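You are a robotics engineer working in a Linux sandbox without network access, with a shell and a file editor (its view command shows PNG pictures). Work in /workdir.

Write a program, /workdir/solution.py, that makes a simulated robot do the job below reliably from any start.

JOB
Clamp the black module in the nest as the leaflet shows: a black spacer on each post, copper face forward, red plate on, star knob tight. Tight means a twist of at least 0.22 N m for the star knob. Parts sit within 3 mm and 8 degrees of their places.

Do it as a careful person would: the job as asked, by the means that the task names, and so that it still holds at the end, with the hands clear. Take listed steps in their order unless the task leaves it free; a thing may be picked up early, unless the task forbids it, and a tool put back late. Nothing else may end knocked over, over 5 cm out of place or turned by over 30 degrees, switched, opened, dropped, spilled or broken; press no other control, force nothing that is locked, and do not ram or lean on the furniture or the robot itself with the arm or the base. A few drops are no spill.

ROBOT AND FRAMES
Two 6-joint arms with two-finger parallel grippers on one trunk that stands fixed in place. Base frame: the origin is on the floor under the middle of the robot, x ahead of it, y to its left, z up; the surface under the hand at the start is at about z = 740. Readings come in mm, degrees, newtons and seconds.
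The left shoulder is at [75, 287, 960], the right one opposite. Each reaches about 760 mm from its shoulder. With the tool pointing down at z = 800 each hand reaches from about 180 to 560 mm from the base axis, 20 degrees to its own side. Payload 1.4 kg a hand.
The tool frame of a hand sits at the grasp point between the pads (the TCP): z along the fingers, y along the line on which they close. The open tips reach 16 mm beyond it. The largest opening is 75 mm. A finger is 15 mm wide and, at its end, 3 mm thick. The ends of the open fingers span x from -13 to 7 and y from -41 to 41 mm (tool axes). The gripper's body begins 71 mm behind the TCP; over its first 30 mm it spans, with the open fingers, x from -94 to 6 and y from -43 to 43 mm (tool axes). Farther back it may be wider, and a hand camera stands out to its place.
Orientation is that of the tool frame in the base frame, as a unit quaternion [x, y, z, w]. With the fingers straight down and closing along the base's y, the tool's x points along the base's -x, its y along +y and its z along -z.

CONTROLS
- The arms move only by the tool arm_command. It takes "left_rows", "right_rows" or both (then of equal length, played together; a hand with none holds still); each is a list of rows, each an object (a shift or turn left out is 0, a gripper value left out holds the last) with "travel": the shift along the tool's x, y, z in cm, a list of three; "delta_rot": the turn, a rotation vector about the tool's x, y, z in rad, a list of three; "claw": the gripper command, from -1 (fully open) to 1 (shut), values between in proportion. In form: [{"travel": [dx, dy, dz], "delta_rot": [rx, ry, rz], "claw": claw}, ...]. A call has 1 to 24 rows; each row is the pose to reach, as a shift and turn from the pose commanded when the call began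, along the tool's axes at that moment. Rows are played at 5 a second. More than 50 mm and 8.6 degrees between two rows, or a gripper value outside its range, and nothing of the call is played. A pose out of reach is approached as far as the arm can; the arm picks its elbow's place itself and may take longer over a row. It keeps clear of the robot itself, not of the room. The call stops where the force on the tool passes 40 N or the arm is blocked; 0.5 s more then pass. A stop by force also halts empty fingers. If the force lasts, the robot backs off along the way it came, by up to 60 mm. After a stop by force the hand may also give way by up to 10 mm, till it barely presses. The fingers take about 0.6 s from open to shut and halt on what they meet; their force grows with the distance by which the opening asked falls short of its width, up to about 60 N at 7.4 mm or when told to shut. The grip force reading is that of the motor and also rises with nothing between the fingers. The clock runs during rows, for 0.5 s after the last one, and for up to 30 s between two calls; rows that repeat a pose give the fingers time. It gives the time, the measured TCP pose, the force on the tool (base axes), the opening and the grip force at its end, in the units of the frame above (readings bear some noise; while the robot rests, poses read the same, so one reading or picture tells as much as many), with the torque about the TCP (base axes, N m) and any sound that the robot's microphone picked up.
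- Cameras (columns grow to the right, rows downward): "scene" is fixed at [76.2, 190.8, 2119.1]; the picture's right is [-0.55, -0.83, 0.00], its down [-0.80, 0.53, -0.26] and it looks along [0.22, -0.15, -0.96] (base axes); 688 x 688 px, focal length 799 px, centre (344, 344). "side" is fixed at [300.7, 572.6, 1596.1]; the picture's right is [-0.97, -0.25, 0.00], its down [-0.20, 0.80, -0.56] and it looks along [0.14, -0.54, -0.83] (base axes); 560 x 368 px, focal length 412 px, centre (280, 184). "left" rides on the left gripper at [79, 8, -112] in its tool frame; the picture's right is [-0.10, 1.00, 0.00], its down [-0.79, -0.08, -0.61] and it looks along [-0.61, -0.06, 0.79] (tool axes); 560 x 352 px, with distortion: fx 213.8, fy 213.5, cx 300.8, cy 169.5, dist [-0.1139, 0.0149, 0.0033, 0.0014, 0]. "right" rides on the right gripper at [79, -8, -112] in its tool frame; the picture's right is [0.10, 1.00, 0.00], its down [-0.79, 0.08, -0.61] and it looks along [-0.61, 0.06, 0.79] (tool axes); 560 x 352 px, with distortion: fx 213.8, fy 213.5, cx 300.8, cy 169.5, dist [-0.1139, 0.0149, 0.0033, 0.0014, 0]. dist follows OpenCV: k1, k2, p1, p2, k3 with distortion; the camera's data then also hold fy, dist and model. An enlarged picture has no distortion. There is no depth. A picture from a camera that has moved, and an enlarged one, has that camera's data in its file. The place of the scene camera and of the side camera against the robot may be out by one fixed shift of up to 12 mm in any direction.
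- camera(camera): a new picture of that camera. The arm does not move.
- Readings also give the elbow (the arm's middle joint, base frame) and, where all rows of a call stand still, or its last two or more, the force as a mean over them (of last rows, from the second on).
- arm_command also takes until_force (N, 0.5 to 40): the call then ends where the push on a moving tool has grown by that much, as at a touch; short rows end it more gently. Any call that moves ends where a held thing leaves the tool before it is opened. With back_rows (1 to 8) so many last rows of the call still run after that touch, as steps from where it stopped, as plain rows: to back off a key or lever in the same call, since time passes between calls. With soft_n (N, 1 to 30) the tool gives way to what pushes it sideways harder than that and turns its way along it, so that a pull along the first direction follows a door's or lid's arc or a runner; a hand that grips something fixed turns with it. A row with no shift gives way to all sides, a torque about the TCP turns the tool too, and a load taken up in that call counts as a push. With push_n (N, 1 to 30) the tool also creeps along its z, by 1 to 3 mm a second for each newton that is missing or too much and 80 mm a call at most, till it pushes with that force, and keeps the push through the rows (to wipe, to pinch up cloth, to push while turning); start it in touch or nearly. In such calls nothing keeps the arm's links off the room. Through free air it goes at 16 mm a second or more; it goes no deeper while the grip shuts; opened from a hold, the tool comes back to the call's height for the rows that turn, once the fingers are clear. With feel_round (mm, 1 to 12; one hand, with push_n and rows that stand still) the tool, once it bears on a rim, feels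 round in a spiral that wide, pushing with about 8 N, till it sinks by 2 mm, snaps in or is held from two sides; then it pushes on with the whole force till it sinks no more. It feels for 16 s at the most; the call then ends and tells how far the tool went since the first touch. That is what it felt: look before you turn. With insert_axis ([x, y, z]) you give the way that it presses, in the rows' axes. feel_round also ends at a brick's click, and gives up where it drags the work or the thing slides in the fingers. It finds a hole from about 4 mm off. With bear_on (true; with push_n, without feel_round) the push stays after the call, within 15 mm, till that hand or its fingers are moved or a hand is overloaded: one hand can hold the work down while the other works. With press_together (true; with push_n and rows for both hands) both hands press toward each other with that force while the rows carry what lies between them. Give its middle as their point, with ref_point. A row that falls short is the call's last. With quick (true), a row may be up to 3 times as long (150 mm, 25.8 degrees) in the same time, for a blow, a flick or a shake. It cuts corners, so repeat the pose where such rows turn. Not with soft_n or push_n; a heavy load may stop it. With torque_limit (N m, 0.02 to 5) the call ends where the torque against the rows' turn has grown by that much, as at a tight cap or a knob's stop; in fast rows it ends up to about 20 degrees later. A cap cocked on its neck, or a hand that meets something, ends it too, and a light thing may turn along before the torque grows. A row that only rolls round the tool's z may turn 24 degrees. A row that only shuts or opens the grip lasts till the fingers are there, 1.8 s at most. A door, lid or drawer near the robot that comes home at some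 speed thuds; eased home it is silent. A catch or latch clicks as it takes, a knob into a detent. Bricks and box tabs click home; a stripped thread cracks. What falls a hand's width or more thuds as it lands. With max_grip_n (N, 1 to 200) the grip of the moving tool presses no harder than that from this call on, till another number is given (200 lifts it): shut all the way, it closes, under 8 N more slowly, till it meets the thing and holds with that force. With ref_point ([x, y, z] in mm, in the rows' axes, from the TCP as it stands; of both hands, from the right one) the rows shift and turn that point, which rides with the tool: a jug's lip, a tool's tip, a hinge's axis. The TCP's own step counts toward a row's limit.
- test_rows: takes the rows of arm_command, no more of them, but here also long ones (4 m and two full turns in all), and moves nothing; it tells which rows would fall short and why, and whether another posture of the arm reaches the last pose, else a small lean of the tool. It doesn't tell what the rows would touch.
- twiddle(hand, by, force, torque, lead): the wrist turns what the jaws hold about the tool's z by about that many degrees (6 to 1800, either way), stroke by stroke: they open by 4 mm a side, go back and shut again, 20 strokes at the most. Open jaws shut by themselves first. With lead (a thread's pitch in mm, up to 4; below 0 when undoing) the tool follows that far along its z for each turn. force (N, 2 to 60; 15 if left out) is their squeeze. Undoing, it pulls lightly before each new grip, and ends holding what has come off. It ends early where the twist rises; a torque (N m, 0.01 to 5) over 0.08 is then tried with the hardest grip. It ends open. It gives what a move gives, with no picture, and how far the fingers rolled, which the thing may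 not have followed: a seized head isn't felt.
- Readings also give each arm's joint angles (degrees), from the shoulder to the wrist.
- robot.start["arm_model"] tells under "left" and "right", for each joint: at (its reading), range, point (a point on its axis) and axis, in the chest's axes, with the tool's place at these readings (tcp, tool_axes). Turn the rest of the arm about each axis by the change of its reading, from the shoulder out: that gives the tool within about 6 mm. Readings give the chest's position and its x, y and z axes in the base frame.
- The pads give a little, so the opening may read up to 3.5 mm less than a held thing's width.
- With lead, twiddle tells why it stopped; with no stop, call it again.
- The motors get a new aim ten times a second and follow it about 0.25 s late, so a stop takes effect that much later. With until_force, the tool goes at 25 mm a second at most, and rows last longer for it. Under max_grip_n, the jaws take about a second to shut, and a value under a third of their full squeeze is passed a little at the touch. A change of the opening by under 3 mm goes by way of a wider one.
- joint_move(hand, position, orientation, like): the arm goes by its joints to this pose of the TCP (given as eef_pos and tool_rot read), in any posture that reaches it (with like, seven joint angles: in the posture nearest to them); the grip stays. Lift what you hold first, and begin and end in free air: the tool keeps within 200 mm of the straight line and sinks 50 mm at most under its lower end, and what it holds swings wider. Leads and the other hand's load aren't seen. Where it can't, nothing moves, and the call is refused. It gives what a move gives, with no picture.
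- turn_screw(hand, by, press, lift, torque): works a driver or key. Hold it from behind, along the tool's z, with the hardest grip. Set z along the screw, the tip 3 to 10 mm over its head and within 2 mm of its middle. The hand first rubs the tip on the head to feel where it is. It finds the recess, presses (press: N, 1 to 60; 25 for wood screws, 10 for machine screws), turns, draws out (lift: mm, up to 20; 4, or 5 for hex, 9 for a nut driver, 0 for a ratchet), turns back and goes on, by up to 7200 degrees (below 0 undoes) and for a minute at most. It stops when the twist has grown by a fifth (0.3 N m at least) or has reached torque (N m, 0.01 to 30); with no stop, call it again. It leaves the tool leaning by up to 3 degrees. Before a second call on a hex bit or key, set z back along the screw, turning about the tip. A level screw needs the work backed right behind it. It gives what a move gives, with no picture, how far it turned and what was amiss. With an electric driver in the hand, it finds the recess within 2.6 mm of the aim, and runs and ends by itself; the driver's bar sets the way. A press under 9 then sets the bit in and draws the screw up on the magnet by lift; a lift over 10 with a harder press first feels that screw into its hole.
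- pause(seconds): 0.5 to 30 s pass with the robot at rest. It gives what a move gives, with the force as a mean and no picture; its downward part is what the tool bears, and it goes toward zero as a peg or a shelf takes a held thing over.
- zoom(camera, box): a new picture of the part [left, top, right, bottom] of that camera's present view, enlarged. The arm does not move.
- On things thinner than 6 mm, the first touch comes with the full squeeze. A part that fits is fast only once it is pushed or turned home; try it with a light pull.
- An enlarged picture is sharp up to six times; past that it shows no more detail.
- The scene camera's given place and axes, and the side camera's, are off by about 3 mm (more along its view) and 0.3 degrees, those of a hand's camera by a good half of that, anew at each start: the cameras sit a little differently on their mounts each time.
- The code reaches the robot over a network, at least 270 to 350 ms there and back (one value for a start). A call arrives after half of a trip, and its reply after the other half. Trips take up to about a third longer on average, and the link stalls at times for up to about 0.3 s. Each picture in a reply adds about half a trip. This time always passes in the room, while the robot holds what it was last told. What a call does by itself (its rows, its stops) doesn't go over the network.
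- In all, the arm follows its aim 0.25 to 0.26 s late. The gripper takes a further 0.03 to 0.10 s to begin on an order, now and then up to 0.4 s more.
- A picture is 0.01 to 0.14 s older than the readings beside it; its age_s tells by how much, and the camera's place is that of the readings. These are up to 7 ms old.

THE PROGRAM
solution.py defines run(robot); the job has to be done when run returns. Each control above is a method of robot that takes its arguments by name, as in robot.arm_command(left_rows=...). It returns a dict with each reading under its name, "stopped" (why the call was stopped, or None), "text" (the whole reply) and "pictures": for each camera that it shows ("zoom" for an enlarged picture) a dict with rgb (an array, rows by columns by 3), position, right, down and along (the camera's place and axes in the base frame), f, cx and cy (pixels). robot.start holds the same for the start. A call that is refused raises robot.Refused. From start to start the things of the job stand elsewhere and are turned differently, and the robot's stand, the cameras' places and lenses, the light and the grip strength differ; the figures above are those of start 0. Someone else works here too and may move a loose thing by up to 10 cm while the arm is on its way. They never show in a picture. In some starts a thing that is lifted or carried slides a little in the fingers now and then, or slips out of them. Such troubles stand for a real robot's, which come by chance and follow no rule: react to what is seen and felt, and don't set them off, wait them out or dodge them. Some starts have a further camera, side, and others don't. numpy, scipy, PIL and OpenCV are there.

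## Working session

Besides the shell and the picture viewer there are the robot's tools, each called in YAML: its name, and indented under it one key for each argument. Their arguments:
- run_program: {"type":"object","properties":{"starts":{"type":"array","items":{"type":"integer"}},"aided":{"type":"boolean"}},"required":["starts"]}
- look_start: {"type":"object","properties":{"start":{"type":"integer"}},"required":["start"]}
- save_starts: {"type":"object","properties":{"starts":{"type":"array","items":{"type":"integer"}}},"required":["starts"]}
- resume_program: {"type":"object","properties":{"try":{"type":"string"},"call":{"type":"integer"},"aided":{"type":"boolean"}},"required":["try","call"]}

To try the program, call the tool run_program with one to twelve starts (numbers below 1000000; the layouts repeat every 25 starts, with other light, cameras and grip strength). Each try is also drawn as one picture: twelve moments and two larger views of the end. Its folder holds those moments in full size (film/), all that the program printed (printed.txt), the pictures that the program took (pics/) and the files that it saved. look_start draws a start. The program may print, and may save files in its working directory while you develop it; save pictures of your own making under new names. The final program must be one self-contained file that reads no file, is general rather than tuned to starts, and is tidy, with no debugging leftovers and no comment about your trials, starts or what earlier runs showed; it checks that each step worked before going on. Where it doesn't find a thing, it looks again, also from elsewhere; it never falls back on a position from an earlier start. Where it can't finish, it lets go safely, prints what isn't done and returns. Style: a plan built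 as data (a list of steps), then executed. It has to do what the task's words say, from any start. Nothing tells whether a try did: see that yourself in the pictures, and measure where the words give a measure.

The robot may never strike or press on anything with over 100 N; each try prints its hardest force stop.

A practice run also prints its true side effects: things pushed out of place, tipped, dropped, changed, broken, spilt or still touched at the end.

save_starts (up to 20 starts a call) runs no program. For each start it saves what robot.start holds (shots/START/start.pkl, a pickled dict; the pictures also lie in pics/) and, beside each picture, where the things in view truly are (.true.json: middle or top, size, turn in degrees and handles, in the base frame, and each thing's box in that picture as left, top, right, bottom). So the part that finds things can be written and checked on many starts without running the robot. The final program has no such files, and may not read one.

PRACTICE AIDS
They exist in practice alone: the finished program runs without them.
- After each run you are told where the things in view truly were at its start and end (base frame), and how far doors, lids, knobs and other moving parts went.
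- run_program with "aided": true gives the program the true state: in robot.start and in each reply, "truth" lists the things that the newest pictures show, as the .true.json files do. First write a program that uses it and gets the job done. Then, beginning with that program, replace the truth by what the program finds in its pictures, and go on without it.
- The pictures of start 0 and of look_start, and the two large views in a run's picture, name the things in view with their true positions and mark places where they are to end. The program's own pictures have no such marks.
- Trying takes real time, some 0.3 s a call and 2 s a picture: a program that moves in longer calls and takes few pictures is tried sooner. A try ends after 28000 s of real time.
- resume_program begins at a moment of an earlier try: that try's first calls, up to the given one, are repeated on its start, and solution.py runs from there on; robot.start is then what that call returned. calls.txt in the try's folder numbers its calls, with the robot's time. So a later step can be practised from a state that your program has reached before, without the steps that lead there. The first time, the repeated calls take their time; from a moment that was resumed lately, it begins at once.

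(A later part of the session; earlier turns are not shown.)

```bash
cd /workdir && ls src dev runs | head -100 && wc -l src/*.py && cat src/10_geometry.py src/20_shapes.py src/25_parts.py
```

```text
dev:
ba.py
base0.py
cam.py
debug.py
kin.py
lib.py
mk.py
mont.py
p1.py
p2.py
p3.py
p4.py
p5.py
p6.py
p7.py
p_survey.py
refit_module.py
stat.py
sub.py

runs:
002_start5
003_start5
004_start3
005_start3
006_start5
007_start10
008_start1
008_start10
008_start13
008_start2
008_start4
008_start6
008_start8
008_start9
009_start3
010_start3
011_start10
011_start5
012_start5
013_start5
014_start5
015_start25
015_start26
015_start27
015_start29
015_start31
015_start32
016_start28
016_start30
016_start33
016_start34
016_start35
016_start36
016_start37
016_start38
016_start39
016_start52
016_start54
016_start57
017_start50
017_start51
017_start53
017_start55
017_start56
017_start58
017_start59
017_start60
017_start62
017_start64
017_start77
017_start82
018_start56
019_start56
020_start56
021_start53
021_start56
021_start60
021_start82
022_start53
023_start53
024_start53

src:
10_geometry.py
20_shapes.py
25_parts.py
30_vision.py
40_arm.py
50_bench.py
60_planner.py
70_skills.py
80_plan.py
   93 src/10_geometry.py
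   65 src/20_shapes.py
  116 src/25_parts.py
  190 src/30_vision.py
  264 src/40_arm.py
  208 src/50_bench.py
  176 src/60_planner.py
  406 src/70_skills.py
   44 src/80_plan.py
 1562 total
"""Clamps the black module in the nest: four spacers, the module, the red plate and the star knob.

The parts are found by fitting their shapes to the pictures. Each arm learns its own errors from views
of the nest, and every pick and insertion is then steered and checked by the camera on the hand.
"""
import itertools
from collections import namedtuple
from contextlib import suppress

import cv2
import numpy as np
from scipy.ndimage import binary_dilation, binary_erosion, binary_opening, label, maximum_filter
from scipy.optimize import least_squares
from scipy.spatial import ConvexHull
from scipy.spatial.transform import Rotation

DEG = np.pi / 180
TABLE_Z = 740.0


class Trouble(Exception):
    """A step did not work; the text says what was seen or felt."""


# ---------------------------------------------------------------- poses (4 x 4, mm)

def rot(vector):
    return cv2.Rodrigues(np.asarray(vector, float))[0]


def rotvec(R):
    return Rotation.from_matrix(R).as_rotvec()


def pose(R=np.eye(3), t=(0, 0, 0)):
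    T = np.eye(4)
    T[:3, :3], T[:3, 3] = R, t
    return T


def shift(x=0.0, y=0.0, z=0.0):
    return pose(t=(x, y, z))


def upright(x, y, z, yaw):
    return pose(rot([0, 0, yaw]), (x, y, z))


def inv(T):
    return pose(T[:3, :3].T, -T[:3, :3].T @ T[:3, 3])


def apply(T, points):
    return np.asarray(points, float) @ T[:3, :3].T + T[:3, 3]


def nudge(six):
    """The pose with this shift and rotation vector."""
    return pose(rot(six[3:]), six[:3])


def between(A, B):
    """Shift and rotation vector from pose A to pose B, in A's axes."""
    D = inv(A) @ B
    return np.r_[D[:3, 3], rotvec(D[:3, :3])]


def adjoint(T):
    """Turns a small nudge in the axes of pose T into the same nudge in the axes that T is given in."""
    R = T[:3, :3]
    return np.block([[R, np.cross(T[:3, 3], R.T).T], [np.zeros((3, 3)), R]])


def yaw_of(T):
    return np.arctan2(T[1, 0] - T[0, 1], T[0, 0] + T[1, 1])


def tilt_of(T):
    return np.arccos(np.clip(T[2, 2], -1, 1))


def wrap(angle, period=2 * np.pi):
    return (angle + period / 2) % period - period / 2


def norm(v):
    return float(np.linalg.norm(v))


def spread(mm, degrees):
    """Standard deviations of a pose; each argument is one number or three."""
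    return np.r_[np.broadcast_to(mm, 3), np.broadcast_to(degrees, 3) * DEG].astype(float)


# ---------------------------------------------------------------- shapes

GREEN, GREY, BLACK, YELLOW, RED, WHITE, COPPER, UNKNOWN = range(8)
TYPICAL_RGB = np.array([[100, 140, 110], [120, 124, 120], [10, 10, 10], [140, 140, 20],
                        [160, 35, 25], [190, 192, 188], [130, 75, 35], [0, 0, 0]], float)


class Solid:
    """A convex piece of one colour, perhaps with round holes (x, y, radius) along z."""

    def __init__(self, points, colour, holes=(), traced=True):
        points = np.asarray(points, float)
        hull = ConvexHull(points)
        self.planes = np.unique(hull.equations.round(6), axis=0)
        self.colour, self.holes, self.points = colour, holes, points[hull.vertices]
        self.middle = (points.min(0) + points.max(0)) / 2
        self.radius = np.linalg.norm(points - self.middle, axis=1).max()
        edges = [points[np.delete(hull.simplices[i], k)]
                 for i, near in enumerate(hull.neighbors) for k, j in enumerate(near)
                 if i < j and hull.equations[i, :3] @ hull.equations[j, :3] < 0.9999]
        for x, y, radius in holes:
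            for z in (points[:, 2].min(), points[:, 2].max()):
                rim = np.array([(u, v, z) for u, v in circle(x, y, radius, 16)])
                edges += list(np.stack([rim, np.roll(rim, 1, 0)], 1))
        self.edges = np.array(edges if traced else np.zeros((0, 2, 3)))

    def moved(self, T):
        """A copy at another pose, without its holes."""
        return Solid(apply(T, self.points), self.colour)

    def depth(self, eye, rays):
        """How far along each ray from the eye the solid begins (inf where it is missed)."""
        out = np.full(len(rays), np.inf)
        to = self.middle - eye
        near = np.flatnonzero(to @ to - (rays @ to) ** 2 / np.einsum("nc,nc->n", rays, rays) < self.radius ** 2)
        if not len(near):
            return out
        slope = self.planes[:, :3] @ rays[near].T + 1e-12
        cut = -(self.planes[:, :3] @ eye + self.planes[:, 3])[:, None] / slope
        enter = np.where(slope < 0, cut, -1e9).max(0)
        leave = np.where(slope > 0, cut, 1e9).min(0)
        hit = (enter < leave) & (enter > 0)
        for x, y, radius in self.holes:
            off = [np.linalg.norm(eye[:2] + rays[near, :2] * t[:, None] - (x, y), axis=1)
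                   for t in (enter, leave)]
            hit &= np.maximum(*off) > radius
        out[near[hit]] = enter[hit]
        return out


def circle(x, y, radius, count=24):
    angles = np.arange(count) * 2 * np.pi / count
    radius = radius * (1 + (np.pi / count) ** 2 / 3)
    return np.c_[x + radius * np.cos(angles), y + radius * np.sin(angles)]


def prism(outline, z0, z1, colour, **more):
    return Solid([(x, y, z) for x, y in outline for z in (z0, z1)], colour, **more)


def box(xs, ys, zs, colour, bevel=0.0, **more):
    corners = np.array(list(itertools.product(xs, ys, zs)), float)
    inward = bevel * np.sign(corners.mean(0) - corners)
    return Solid(np.unique(np.concatenate([corners + inward * (1 - axis) for axis in np.eye(3)]), axis=0), colour, **more)


# ---------------------------------------------------------------- the things of the job
# Each has its origin under its middle. The nest's x runs along it and its y to the back;
# a part has the nest's axes once it is in place.

DECK = 36.0
POSTS = [(x, y) for y in (29.0, -29.0) for x in (-65.0, 65.0)]
POST_TOP = DECK + 27.5
STUD, STUD_TOP = (0.0, 18.0), DECK + 39.5
POCKET = (0.0, -18.0, 10.0)
PLATE_TOP = DECK + 22
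THREAD_LENGTH, PITCH = 6.7, 1.25


class Kind:
    """What a thing looks like (solids), the room it takes (bulk), its symmetry (period) and its weight (N).

    Its rests are its poses on level ground: upright, and after each of its falls (rotation vectors in degrees).
    """

    def __init__(self, name, solids, bulk, period=2 * np.pi, weight=0.0, falls=()):
        self.name, self.solids, self.bulk, self.period, self.weight = name, solids, bulk, period, weight
        self.corners = np.concatenate([s.points for s in bulk])
        self.height = self.corners[:, 2].max()
        self.radius = np.linalg.norm(self.corners[:, :2], axis=1).max()
        self.middle = np.array([0, 0, self.height / 2])
        self.rests = [np.eye(4)]
        for R in (rot(np.multiply(fall, DEG)) for fall in falls):
            self.rests.append(pose(R, -np.r_[(R @ self.middle)[:2], (self.corners @ R[2]).min()]))

    def rest(self, T):
        """The rest that a pose comes nearest to."""
        return max(self.rests, key=lambda rest: rest[2, :3] @ T[2, :3])

    def footing(self, T):
        """The level pose of the ground under a thing at pose T."""
        ground = T @ inv(self.rest(T))
        return upright(*ground[:3, 3], yaw_of(ground))

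    def levelled(self, T):
        """A measured pose made level, unless it is clearly askew."""
        return self.footing(T) @ self.rest(T) if tilt_of(T @ inv(self.rest(T))) < 4 * DEG else T

    def settled(self, T):
        """A measured pose set on the table, unless it clearly lies on something else."""
        T = self.levelled(T)
        above = self.heights(T).min() - TABLE_Z
        return shift(z=-above) @ T if above < 12 else T

    def heights(self, T):
        return apply(T, self.corners)[:, 2]

    def turned(self, T, degrees):
        """A pose turned about the thing's middle by a rotation vector in the base's axes."""
        R, middle = rot(np.multiply(degrees, DEG)), apply(T, self.middle)
        return pose(R, middle - R @ middle) @ T


def nest_kind():
    def pin(x, y, radius, top):
        rings = ((radius, DECK), (radius, top - 3), (radius - 1.2, top))
        return Solid([(u, v, z) for r, z in rings for u, v in circle(x, y, r, 12)], GREY)

    pins = [pin(x, y, 3, POST_TOP) for x, y in POSTS] + [pin(*STUD, 4, STUD_TOP)]
    block = box((-78, 78), (-44.6, 44), (7.3, DECK), GREY)
    solids = [box((-100, 100), (-54.9, 54.9), (7.2, 7.3), GREY), block,
              box((-50.7, 50.7), (-33.6, -2.5), (DECK - 1, DECK + 0.02), BLACK),
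              box((-55, 55), (-44.7, -43.6), (16.5, 28.4), YELLOW)]
    return Kind("nest", solids + pins, [box((-100, 100), (-55, 55), (0, 8), GREY), block] + pins)


def leaflet_kind():
    def board(y0, y1, z0, z1, colour, **more):
        return Solid([(x, y + z * 0.51, z) for x in (-210, 210) for y in (y0, y1) for z in (z0, z1)], colour, **more)
    return Kind("leaflet", [board(0, 2, 0, 100, WHITE), board(0, 2, 100, 265, UNKNOWN)], [board(0, 60, 0, 265, UNKNOWN)])


def module_kind():
    solids = [box((-45, 45), (-8.5, 10.2), (0, 41.8), BLACK, bevel=0.9), box((-41.35, 41.35), (-7.15, 8.05), (40, 41.9), WHITE),
              box((31.85, 45.2), (-9.5, -2.55), (8.2, 41.85), WHITE), box((-44.5, 32), (-9.15, -8.3), (3, 40.5), WHITE),
              box((-44.4, 31.3), (-9.8, -8.4), (4, 37), COPPER)]
    falls = [(180, 0, 0), (90, 0, 0), (-90, 0, 0), (0, 90, 0), (0, -90, 0)]
    return Kind("module", solids, [box((-45, 45), (-10, 10), (0, 42), BLACK)], weight=0.55, falls=falls)


def plate_kind():
    holes = [(x, y, 4) for x, y in POSTS] + [(*STUD, 5)]
    solids = [box((-78, 78), (-39.9, 39.9), (0, 6), RED, holes=holes), box((-30, 30), (-15, -5), (6, 21), RED)]
    return Kind("plate", solids, solids, weight=1.8)


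def knob_kind():
    lobe = np.array([(20.1, 1.5), (18.6, 3.9), (12.8, 7.4)])
    lobe = np.r_[lobe, lobe * (1, -1)]
    lobes = [prism(np.r_[lobe, -lobe] @ rot([0, 0, k * np.pi / 3])[:2, :2].T, 22, 34, BLACK) for k in range(3)]
    shank = prism(circle(0, 0, 10.3), 3.5, 22, BLACK)
    solids = lobes + [shank, prism(circle(0, 0, 10.3), 0, 3.5, UNKNOWN)]
    bulk = [prism(circle(0, 0, 10.3, 8), 0, 22, BLACK), prism(circle(0, 0, 20, 12), 22, 34, BLACK)]
    return Kind("knob", solids, bulk, np.pi / 3, weight=0.25)


NEST, LEAFLET, MODULE, PLATE, KNOB = nest_kind(), leaflet_kind(), module_kind(), plate_kind(), knob_kind()
SPACER = Kind("spacer", [prism(circle(0, 0, 11, 32), 0, 15.8, BLACK)], [prism(circle(0, 0, 11, 12), 0, 16, BLACK)], 0.0)
TRUNK = Kind("trunk", [], [box((-100, 163), (-600, 600), (600, 893), UNKNOWN)])
NEEDED = {NEST: 1, SPACER: 4, MODULE: 1, PLATE: 1, KNOB: 1}


def fingers(gap, colour=BLACK, pad=0.0):
    """The two fingers in the tool frame, grown by pad."""
    tip = [(5.2, 0, 16), (5.2, 2.6, 16), (-5.5, 0, 16), (-5.5, 2.6, 16), (5.7, 0, 14.5), (5.7, 3, 14.5), (-14.2, 0, 6)]
    middle = list(itertools.product((5.6, -28.2), (0.35, 7.6), (-11.2,)))
    root = list(itertools.product((6, -75), (5.4, 24.3), (-52,)))
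    grow = pad * np.r_[np.eye(3), -np.eye(3)]
    pieces = [(np.array(points)[:, None] + grow).reshape(-1, 3) + (0, gap / 2, 0) for points in (tip + middle, middle + root)]
    return [Solid(points * (1, side, 1), colour) for side in (-1, 1) for points in pieces]
```

```bash
cd /workdir && cat src/30_vision.py src/40_arm.py
```

```text
# ---------------------------------------------------------------- fitting shapes to pictures

class View:
    """An undistorted picture and the pose of its camera."""

    def __init__(self, picture, T=None):
        self.rgb = np.asarray(picture["rgb"], np.float32)
        self.f, self.centre = float(picture["f"]), np.array([picture["cx"], picture["cy"]], float)
        self.size = np.array(self.rgb.shape[1::-1])
        axes = np.array([picture["right"], picture["down"], picture["along"]], float).T
        self.given = pose(Rotation.from_matrix(axes).as_matrix(), picture["position"])
        self.T = self.given if T is None else T

    def project(self, points):
        local = apply(inv(self.T), points)
        return self.centre + self.f * local[..., :2] / np.maximum(local[..., 2:], 1e-3)

    def rays(self, pixels):
        flat = (np.asarray(pixels, float) - self.centre) / self.f
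        return np.concatenate([flat, np.ones_like(flat[..., :1])], -1) @ self.T[:3, :3].T

    def inside(self, pixels, margin=0):
        return ((pixels > margin) & (pixels < self.size - margin)).all(-1)

    def sample(self, pixels, image=None):
        grid = (np.asarray(pixels) - 0.5).astype(np.float32)
        flat = grid.reshape(-1, grid.shape[-2], 2)
        out = cv2.remap(self.rgb if image is None else image, flat[..., 0], flat[..., 1],
                        cv2.INTER_LINEAR, borderMode=cv2.BORDER_REPLICATE)
        return out.reshape(grid.shape[:-1] + out.shape[2:])

    def cast(self, pixels, scene):
        """Colour, depth and solid that each pixel should show; a scene lists (solids, pose)."""
        rays, eye = self.rays(pixels), self.T[:3, 3]
        colour, depth = np.full(len(rays), GREEN), np.full(len(rays), np.inf)
        owner = np.full(len(rays), -1)
        count = 0
        for solids, T in scene:
            local_eye, local_rays = apply(inv(T), eye), rays @ T[:3, :3]
            for solid in solids:
                d = solid.depth(local_eye, local_rays)
                nearer = d < depth
                colour[nearer], depth[nearer], owner[nearer] = solid.colour, d[nearer], count
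                count += 1
        return colour, depth, owner


def chroma(rgb):
    total = rgb[..., :1] + rgb[..., 1:2] + rgb[..., 2:]
    return (rgb - total / 3) / (total + 30)


def edge_keys(colour_a, colour_b):
    """Weights on (log brightness, chroma) that make the step from colour a to b about +1."""
    step = chroma(TYPICAL_RGB[colour_b]) - chroma(TYPICAL_RGB[colour_a])
    keys = np.c_[np.zeros(len(step)), step / np.maximum((step ** 2).sum(1, keepdims=True), 1e-9)]
    dark = (colour_a == BLACK) | (colour_b == BLACK)
    keys[dark] = 0
    keys[dark, 0] = np.where(colour_a[dark] == BLACK, 1, -1)
    return keys


def features(rgb):
    light = np.maximum(np.maximum(rgb[..., :1], rgb[..., 1:2]), rgb[..., 2:])
    return np.concatenate([np.log(light + 25), chroma(rgb)], -1)


class Outline:
    """Points on the edges of a body where a view should show a change of colour."""

    def __init__(self, view, solids, T, others, spacing=5.0, margin=4.0):
        ends = np.concatenate([s.edges for s in solids])
        owner = np.concatenate([[i] * len(s.edges) for i, s in enumerate(solids)])
        ahead = (apply(inv(view.T) @ T, ends)[..., 2] > 20).all(1)
        ends, owner = ends[ahead], owner[ahead]
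        drawn = view.project(apply(T, ends))
        length = np.linalg.norm(drawn[:, 1] - drawn[:, 0], axis=1)
        total = np.r_[0, np.cumsum(np.minimum(length, 800))]
        marks = np.arange(spacing / 2, total[-1], spacing)
        edge = np.searchsorted(total, marks) - 1
        part = ((marks - total[edge]) / np.diff(total)[edge])[:, None]
        points = ends[edge, 0] * (1 - part) + ends[edge, 1] * part
        along = (drawn[edge, 1] - drawn[edge, 0]) / length[edge, None]
        pixels = view.project(apply(T, points))
        keep = view.inside(pixels, margin)
        points, along, pixels, owner = points[keep], along[keep], pixels[keep], owner[edge][keep]
        normals = along[:, ::-1] * (1, -1)
        probes = pixels[:, None] + normals[:, None] * np.array([-margin, -0.3, 0.3, margin])[:, None]
        colour, depth, seen = (a.reshape(-1, 4) for a in view.cast(probes.reshape(-1, 2), [(solids, T)] + list(others)))
        own_depth = apply(inv(view.T) @ T, points)[:, 2]
        keep = ((seen[:, 1] == owner) != (seen[:, 2] == owner)) & (depth[:, 1:3].min(1) > own_depth - 4)
        keep &= (colour[:, 0] == colour[:, 1]) & (colour[:, 2] == colour[:, 3]) & (colour[:, 1] != colour[:, 2])
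        keep &= (colour != UNKNOWN).all(1) & ~np.isin(colour, (GREY, WHITE)).all(1)
        self.view, self.points, self.normals = view, points[keep], normals[keep]
        self.colours = colour[keep, 1:3]
        self.keys = edge_keys(*self.colours.T)
        self.owner = owner[keep]

    def measure(self, T, reach):
        """How far (px) the picture's edge lies from each point, and its strength."""
        steps = np.arange(-reach - 4, reach + 5)
        pixels = self.view.project(apply(T, self.points))
        line = pixels[:, None] + self.normals[:, None] * steps[:, None]
        along = self.normals[:, None, ::-1] * (1.5, -1.5)
        rgb = sum(self.view.sample(line + k * along) for k in (-1, 0, 1)) / 3
        level = np.einsum("nkc,nc->nk", features(rgb), self.keys)
        rise = (level[:, 4:] + level[:, 3:-1] - level[:, 1:-3] - level[:, :-4])[:, 2:-2] / 2
        peak = rise >= maximum_filter(rise, (1, 3))
        merit = np.minimum(rise, 0.6) * peak * (1 - 0.4 * np.abs(steps[4:-4]) / reach)
        best, rows = merit.argmax(1), np.arange(len(rgb))
        window = rgb[rows[:, None], best[:, None] + np.arange(1, 8)]
        change = np.diff(window, axis=1)
        slope = np.maximum(np.einsum("nkc,nc->nk", change, change[:, 1:-1].sum(1)), 0) ** 2 + 1e-9
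        offset = steps[4:-4][best] + slope @ (np.arange(6) - 2.5) / slope.sum(1)
        return offset, (rise * peak)[rows, best]

    def slopes(self, T):
        """Pixels that each point moves across its edge for a nudge of the body."""
        M = inv(self.view.T) @ T
        local = apply(M, self.points)
        across = np.c_[self.normals, -(self.normals * local[:, :2]).sum(1) / local[:, 2]]
        across = (across * self.view.f / local[:, 2:]) @ M[:3, :3]
        return np.c_[across, np.cross(self.points, across)]


class Fit:
    """A body's pose, refined until its edges match the views; sigma is the guess's spread, in the given axes."""

    def __init__(self, views, solids, guess, sigma, others=(), reaches=(12, 6, 3, 3), axes=None, start=None):
        self.T = guess if start is None else start
        root = (np.eye(6) if axes is None else adjoint(inv(axes) @ guess)) / sigma[:, None]
        belief = root.T @ root
        for reach in reaches:
            self.outlines = [o for o in (Outline(v, solids, self.T, others) for v in views) if len(o.points)]
            if not self.outlines:
                self.share, self.count, self.merit = 0.0, 0, 0.0
                return
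            offset, strength = map(np.concatenate, zip(*(o.measure(self.T, reach) for o in self.outlines)))
            J = np.concatenate([o.slopes(self.T) for o in self.outlines])
            trust = np.clip((strength - 0.15) / 0.3, 0, 1)
            step, prior = np.zeros(6), between(guess, self.T)
            for scale in np.geomspace(reach, max(0.6, reach / 6), 8):
                weight = trust / (1 + ((offset - J @ step) / scale) ** 2) ** 2 / (2.5 * scale) ** 2
                step = np.linalg.solve((J.T * weight) @ J + belief, (J.T * weight) @ offset - belief @ prior)
            self.T = self.T @ nudge(step)
        self.good = (np.abs(offset - J @ step) < 1.5) & (strength > 0.25)
        self.count, self.share = int(self.good.sum()), float(self.good.mean())
        self.merit = np.sqrt(self.count) * self.share ** 2


def sweep(view, solids, guesses, others=(), reach=40):
    """Of the guessed poses, each slid across the picture by up to reach px, the best match."""
    cell = int(np.ceil(reach / 22))
    small = cv2.resize(view.rgb, None, fx=1 / cell, fy=1 / cell, interpolation=cv2.INTER_AREA)
    far = reach // cell
    slopes = np.concatenate(np.gradient(cv2.GaussianBlur(features(small), (0, 0), 1.0) * 3, axis=(1, 0)), -1)
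    slopes = np.pad(slopes.astype(np.float32), ((far, far + 2), (far, far + 2), (0, 0)))
    best = (-1.0, guesses[0])
    for T in guesses:
        outline = Outline(view, solids, T, others, spacing=3.0 * cell + 3, margin=2.0)
        if len(outline.points) < 8:
            continue
        corners = (view.project(apply(T, outline.points)) / cell).astype(int)
        keys = np.c_[outline.keys * outline.normals[:, :1], outline.keys * outline.normals[:, 1:]].astype(np.float32)
        score = sum(np.clip(slopes[v:v + 2 * far + 1, u:u + 2 * far + 1] @ key, -0.2, 0.6)
                    for (u, v), key in zip(corners, keys)) / (len(keys) + 4) / 0.6
        if score.max() > best[0]:
            slide = (np.array(np.unravel_index(score.argmax(), score.shape))[::-1] - far) * cell
            depth = apply(inv(view.T) @ T, outline.points.mean(0))[2]
            best = (float(score.max()), shift(*view.T[:3, :2] @ slide * depth / view.f) @ T)
    return best[1]


def agreement(view, solids, T, others=()):
    """The share of a body's pixels that are dark where it is black and red where it is red, and only there."""
    drawn = view.project(apply(T, np.concatenate([solid.points for solid in solids])))
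    grid = np.stack(np.meshgrid(*np.linspace(drawn.min(0) - 8, drawn.max(0) + 8, 70).T), -1).reshape(-1, 2)
    grid = grid[view.inside(grid)]
    if len(grid) < 100:
        return 0.0
    colour, _, owner = view.cast(grid, [(solids, T)] + list(others))
    rgb = view.sample(grid)
    light = rgb.max(-1)
    own, around = (owner >= 0) & (owner < len(solids)) & (colour != UNKNOWN), ~np.isin(colour, (BLACK, UNKNOWN))
    if own.sum() < 20 or around.sum() < 20:
        return 0.0
    red = rgb[:, 0] > 2.2 * rgb[:, 1] + 10
    dark = (light < 0.5 * np.median(light[around])) & ~red
    return float(((dark == (colour == BLACK)) & (red == (colour == RED)) | (colour == COPPER) & ~dark)[own].mean())


# ---------------------------------------------------------------- cameras and arms

JOINTS, AXES = [0, 1, 3, 4, 5, 6], [2, 1, 1, 1, 0, 2]
FRICTION = np.array([0.19, 0.75, 0.42, 0.32, 0.31, 0.27]) * DEG
STIFFNESS = np.array([80.0, 80.0, 80.0, 11.0, 11.0, 11.0])
FLEX = np.array([0, 0.05, 0.2, 0.3, 0.6, 0]) * DEG
DOWN = np.diag([-1.0, 1.0, -1.0])
EMPTY = 3.0


def pointing(yaw, tilt):
    """Tool axes with the fingers down, leaning away from the hand's camera by tilt."""
    return rot([0, 0, yaw]) @ rot([0, -tilt, 0]) @ DOWN


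def eased(count):
    """Fractions of a way that begin and end gently."""
    return (1 - np.cos(np.linspace(0, np.pi, count + 1)[1:])) / 2


class Camera:
    def __init__(self, robot, name):
        self.robot, self.name = robot, name
        picture = robot.start["pictures"][name]
        self.whole = View(picture)
        self.k1, self.k2 = np.asarray(picture.get("dist", (0, 0)))[:2]

    def picture(self, points=None, T=None):
        """A view enlarged to hold the points, for a camera at pose T; with no points, all of it."""
        size = self.whole.size
        middle, half = size / 2, size / 2
        if points is not None:
            local = apply(inv(self.whole.T if T is None else T), points)
            flat = np.clip(local[:, :2] / np.maximum(local[:, 2:], 10), -1.5, 1.5)
            square = (flat ** 2).sum(1, keepdims=True)
            pixels = self.whole.centre + self.whole.f * flat * (1 + self.k1 * square + self.k2 * square ** 2)
            half = size / 2 * np.clip((np.ptp(pixels, axis=0) / size).max(), 1 / 6, 1)
            middle = np.clip((pixels.min(0) + pixels.max(0)) / 2, half, size - half)
        corners = np.r_[middle - half, middle + half].round().astype(int).tolist()
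        return View(self.robot.zoom(camera=self.name, box=corners)["pictures"]["zoom"])


class Chain:
    """Closed-form kinematics of an arm, from the robot's description of it."""

    def __init__(self, model, chest):
        point, axis = np.array(model["point"])[JOINTS] + chest, np.array(model["axis"])[JOINTS]
        tool = pose(Rotation.from_matrix(np.transpose(model["tool_axes"])).as_matrix(), np.add(model["tcp"], chest))
        wrist = point[4] + axis[4] * ((point[5] - point[4]) @ axis[4])
        self.base = np.r_[point[0, :2], point[1, 2]]
        self.offset = norm(np.cross(point[1] - self.base, axis[1]))
        self.links = np.linalg.norm(np.cross(np.diff(np.r_[point[1:4], [wrist]], axis=0), axis[1]), axis=1)
        self.links[2] = norm(np.cross(point[3] - wrist, axis[4]))
        self.wrist = apply(inv(tool), wrist)
        now = self.joints(tool)
        sense = np.sign([frame[:3, k] @ way for frame, k, way in zip(self.frames(now), AXES, axis)])
        room = (np.array(model["range"]) - np.array(model["at"])[:, None])[JOINTS] * DEG
        self.range = np.sort(now[:, None] + sense[:, None] * room, axis=1)

    def joints(self, T):
        """Joint angles for tool poses (any leading shape); a straight elbow where out of reach."""
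        x, z = T[..., :3, 0], T[..., :3, 2]
        wrist = T[..., :3, :3] @ self.wrist + T[..., :3, 3] - self.base
        turn = np.arctan2(wrist[..., 1], wrist[..., 0])
        side = np.stack([-np.sin(turn), np.cos(turn), 0 * turn], -1)
        hand = np.arctan2(z[..., 0] * np.cos(turn) + z[..., 1] * np.sin(turn), z[..., 2]) % (2 * np.pi)
        upper, fore, last = self.links
        out = np.hypot(wrist[..., 0], wrist[..., 1]) - self.offset - last * np.sin(hand)
        up = wrist[..., 2] - last * np.cos(hand)
        span = out ** 2 + up ** 2
        elbow = np.arccos(np.clip((span - upper ** 2 - fore ** 2) / (2 * upper * fore), -1, 1))
        shoulder = np.arctan2(out, up) - np.arctan2(fore * np.sin(elbow), upper + fore * np.cos(elbow))
        pivot = np.cross(side, z)
        roll = np.arctan2((np.cross(pivot, x) * z).sum(-1), (pivot * x).sum(-1))
        swing = -np.arcsin(np.clip((z * side).sum(-1), -1, 1))
        return np.stack([turn, shoulder, elbow, hand - shoulder - elbow, swing, roll], -1)

    def frames(self, q):
        """The frame after each joint; the last one is the tool's."""
        steps = [self.base, (self.offset, 0, 0)] + [(0, 0, length) for length in self.links] + [(0, 0, 0)]
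        frames = [np.eye(4)]
        for step, axis, angle in zip(steps, np.eye(3)[AXES], q):
            frames.append(frames[-1] @ pose(rot(axis * angle), step))
        return frames[1:] + [frames[-1] @ shift(*-self.wrist)]

    def tool(self, q):
        return self.frames(q)[-1]

    def load(self, q):
        """The torque of the arm's weight about each joint, in N m."""
        frames = self.frames(q)
        weights = [(2, 12.0, frames[2][:3, 3]), (3, 8.0, frames[3][:3, 3]), (4, 6.0, frames[4][:3, 3]),
                   (5, 7.0, apply(frames[6], (-40, 0, -95)))]
        torque = np.zeros(6)
        for joint, axis in ((1, 1), (2, 1), (3, 1), (4, 0)):
            lever = sum(weight * (at - frames[joint][:3, 3]) for beyond, weight, at in weights if beyond > joint)
            torque[joint] = (lever[0] * frames[joint][1, axis] - lever[1] * frames[joint][0, axis]) / 1000
        return torque

    def slack(self, q):
        """Degrees to the nearest limit of any joint or to a straight elbow."""
        limits = np.minimum(q - self.range[:, 0], self.range[:, 1] - q).min(-1)
        return np.minimum(limits, q[..., 2] - 14 * DEG) / DEG


class Arm:
    """One arm, steered by where its tool truly is rather than by where it is read."""

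    def __init__(self, robot, name):
        self.robot, self.name = robot, name
        self.chain = Chain(robot.start["arm_model"][name], np.array(robot.start["chest position"]))
        self.camera = Camera(robot, name)
        self.errors = np.r_[np.zeros(9), FLEX]
        self.sightings, self.failed_at = [], []
        self.held, self.grip, self.first_grip, self.shut = None, np.eye(4), np.eye(4), False
        self.read(robot.start)
        self.forget_command()
        self.given_mount = inv(self.chain.tool(self.q)) @ self.camera.whole.T
        self.mount = self.given_mount

    def read(self, reply):
        rotation = Rotation.from_quat(reply[self.name + "_tool_rot"]).as_matrix()
        self.q = self.chain.joints(pose(rotation, reply[self.name + "_eef_pos"]))
        self.gap = float(reply[self.name + "_finger_gap"])
        self.force, self.moment = np.array(reply[self.name + "_wrist_force"]), np.array(reply[self.name + "_moment"])

    def forget_command(self):
        """Takes the readings for the command, which is only roughly right until the next jump."""
        self.command, self.asked, self.command_known = self.q.copy(), self.chain.tool(self.q), False

    def truly(self, q, errors=None):
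        """The tool's true pose at these readings; errors are a shift, joint offsets and flex."""
        errors = self.errors if errors is None else errors
        return shift(*errors[:3]) @ self.chain.tool(q + errors[3:9] + errors[9:] * self.chain.load(q))

    @property
    def T(self):
        return self.truly(self.q)

    def roughly(self, T):
        """Readings for many true poses, with the flex of a middling posture."""
        return self.chain.joints(shift(*-self.errors[:3]) @ T) - self.errors[3:9] - self.errors[9:] * (0, 9, 4, 0, 0, 0)

    def readings(self, T):
        q = self.roughly(T)
        return q + self.errors[9:] * ((0, 9, 4, 0, 0, 0) - self.chain.load(q))

    def calibrate(self):
        """Fits the arm's errors to its sightings: readings, each with the camera's true pose."""
        usual, sigma = np.r_[np.zeros(9), FLEX], np.r_[10, 10, 10, np.full(6, 2 * DEG), FLEX * 0.6 + 1e-6]

        def misses(scaled):
            errors = usual + scaled * sigma
            off = [between(self.truly(q, errors), T @ inv(self.mount)) / spread(1, 0.3) for q, T in self.sightings]
            return np.concatenate(off + [scaled])

        self.errors = usual + sigma * least_squares(misses, (self.errors - usual) / sigma, loss="soft_l1", f_scale=2).x

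    def look(self, points=None):
        view = self.camera.picture(points, self.T @ self.mount)
        self.q = self.chain.joints(view.given @ inv(self.given_mount))
        view.T = self.T @ self.mount
        return view

    def bearing(self, command):
        """The tool pose to ask for, so that the held part's weight draws the soft joints to this command."""
        if self.held is not None:
            frames = self.chain.frames(command)
            middle, weight = (frames[-1] @ self.grip)[:3, 3], (0, 0, -self.held.kind.weight)
            torque = [np.cross(middle - F[:3, 3], weight) @ F[:3, axis] / 1000 for F, axis in zip(frames, AXES)]
            command = command - torque / STIFFNESS
        return self.chain.tool(command)

    def play(self, commands, gaps=None, **options):
        """Runs through these joint commands and openings."""
        gaps = [None] * len(commands) if gaps is None else np.broadcast_to(gaps, len(commands))
        steps, last = [], self.command
        for command, gap in zip(commands, gaps):
            way = between(self.chain.tool(last), self.chain.tool(command))
            count = 1 + int(max(norm(way[:3]) / 36, norm(way[3:]) / (7.4 * DEG)))
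            steps += [(last + (command - last) * (i + 1) / count, gap) for i in range(count)]
            last = command
        for first in range(0, len(steps), 24):
            rows = []
            for command, gap in steps[first:first + 24]:
                way = between(self.asked, self.bearing(command))
                rows.append({"travel": (way[:3] / 10).tolist(), "delta_rot": way[3:].tolist()})
                if gap is not None:
                    rows[-1]["claw"], self.shut = float(np.clip(1 - gap / 37.5, -1, 1)), gap == 0
            reply = self.robot.arm_command(**{self.name + "_rows": rows}, **options)
            self.read(reply)
            self.command, self.asked = command, self.bearing(command)
            if reply["stopped"]:
                self.forget_command()
                raise Trouble(f"the {self.name} arm {reply['stopped']}")
            if "out of reach" in reply["text"]:
                short = norm(between(self.chain.tool(self.q), self.asked)[:3])
                note("SHORT", short)
                self.forget_command()
                if short > 20:
                    raise Trouble(f"the {self.name} arm falls short of its aim")
            if self.held is not None and self.gap < EMPTY:
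                raise Trouble(f"the {self.held.kind.name} has slipped out")

    def jump(self, q):
        """Goes by the joints to these readings, which also settles what is commanded."""
        T = self.chain.tool(q)
        self.read(self.robot.joint_move(hand=self.name, position=T[:3, 3].tolist(),
                                        orientation=Rotation.from_matrix(T[:3, :3]).as_quat().tolist()))
        self.command, self.asked, self.command_known = q, T, True

    def leading(self, path):
        """Commands that run ahead of a path of readings by the joints' friction."""
        lead, at, commands = self.command - self.q, self.q, []
        short = np.abs(np.subtract(path, at)).max(0) < 2 * DEG
        proven = np.clip(lead, -2.5 * FRICTION, 2.5 * FRICTION) * short
        for q in path:
            moves, way = np.abs(q - at) > 0.06 * DEG, np.sign(q - at)
            lead = np.where(moves, way * np.where(proven * way > 0.8 * FRICTION, proven * way, FRICTION), lead)
            at = np.where(moves, q, at)
            commands.append(at + lead)
        return commands

    def follow(self, poses, gaps=None, **options):
        self.play(self.leading([self.readings(T) for T in poses]), gaps, **options)

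    def line(self, goal, step=15.0, gap=None):
        """Moves the tool straight to a true pose, at about step mm a row."""
        start = self.T
        way = between(start, goal)
        count = 1 + int(max(norm(way[:3]) / step, norm(way[3:]) / (5 * DEG)) + 0.7)
        self.follow([start @ nudge(way * part) for part in eased(count)], gap)

    def reach(self, goal, tolerance, step=8.0):
        for _ in range(2):
            if norm(self.T[:3, 3] - goal[:3, 3]) > tolerance:
                self.line(goal, step)

    def trim(self, point, goal):
        """Brings a point of the tool over its goal with the wrist alone, shaking off its friction."""
        def misses(q):
            T = self.truly(q)
            return np.r_[(apply(T, point) - apply(goal, point))[:2], rotvec(T[:3, :3] @ goal[:3, :3].T)[2] / DEG]

        command, shake = self.q.copy(), np.r_[0, 0, 0, 1.8 * FRICTION[3:]]
        for _ in range(3):
            now = misses(self.q)
            if norm(now) < 0.7:
                return
            slopes = np.transpose([(misses(self.q + 1e-4 * np.eye(6)[i]) - now) / 1e-4 for i in (3, 4, 5)])
            command = command - np.r_[0, 0, 0, np.linalg.solve(slopes, now)]
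            self.play([command + shake * size for size in (1, -0.9, 0.8, -0.7, 0.6, -0.5, 0.4, -0.3, 0)])

    def wiggle(self, size):
        """Circles with the wrist about what is commanded, in a spiral of up to size degrees."""
        phase = np.arange(1, 21) * np.pi / 3.5
        swing = np.c_[np.zeros((20, 3)), np.cos(phase), np.sin(phase), 1.5 * np.sin(phase * 0.6)]
        self.play(list(self.command + swing * np.linspace(0.5, 1, 20)[:, None] * size * DEG) + [self.command])

    def open(self, gap):
        """Opens the fingers after taking all push off them."""
        self.play([self.q] * 4, [None, (self.gap + gap) / 2, gap, gap])
```

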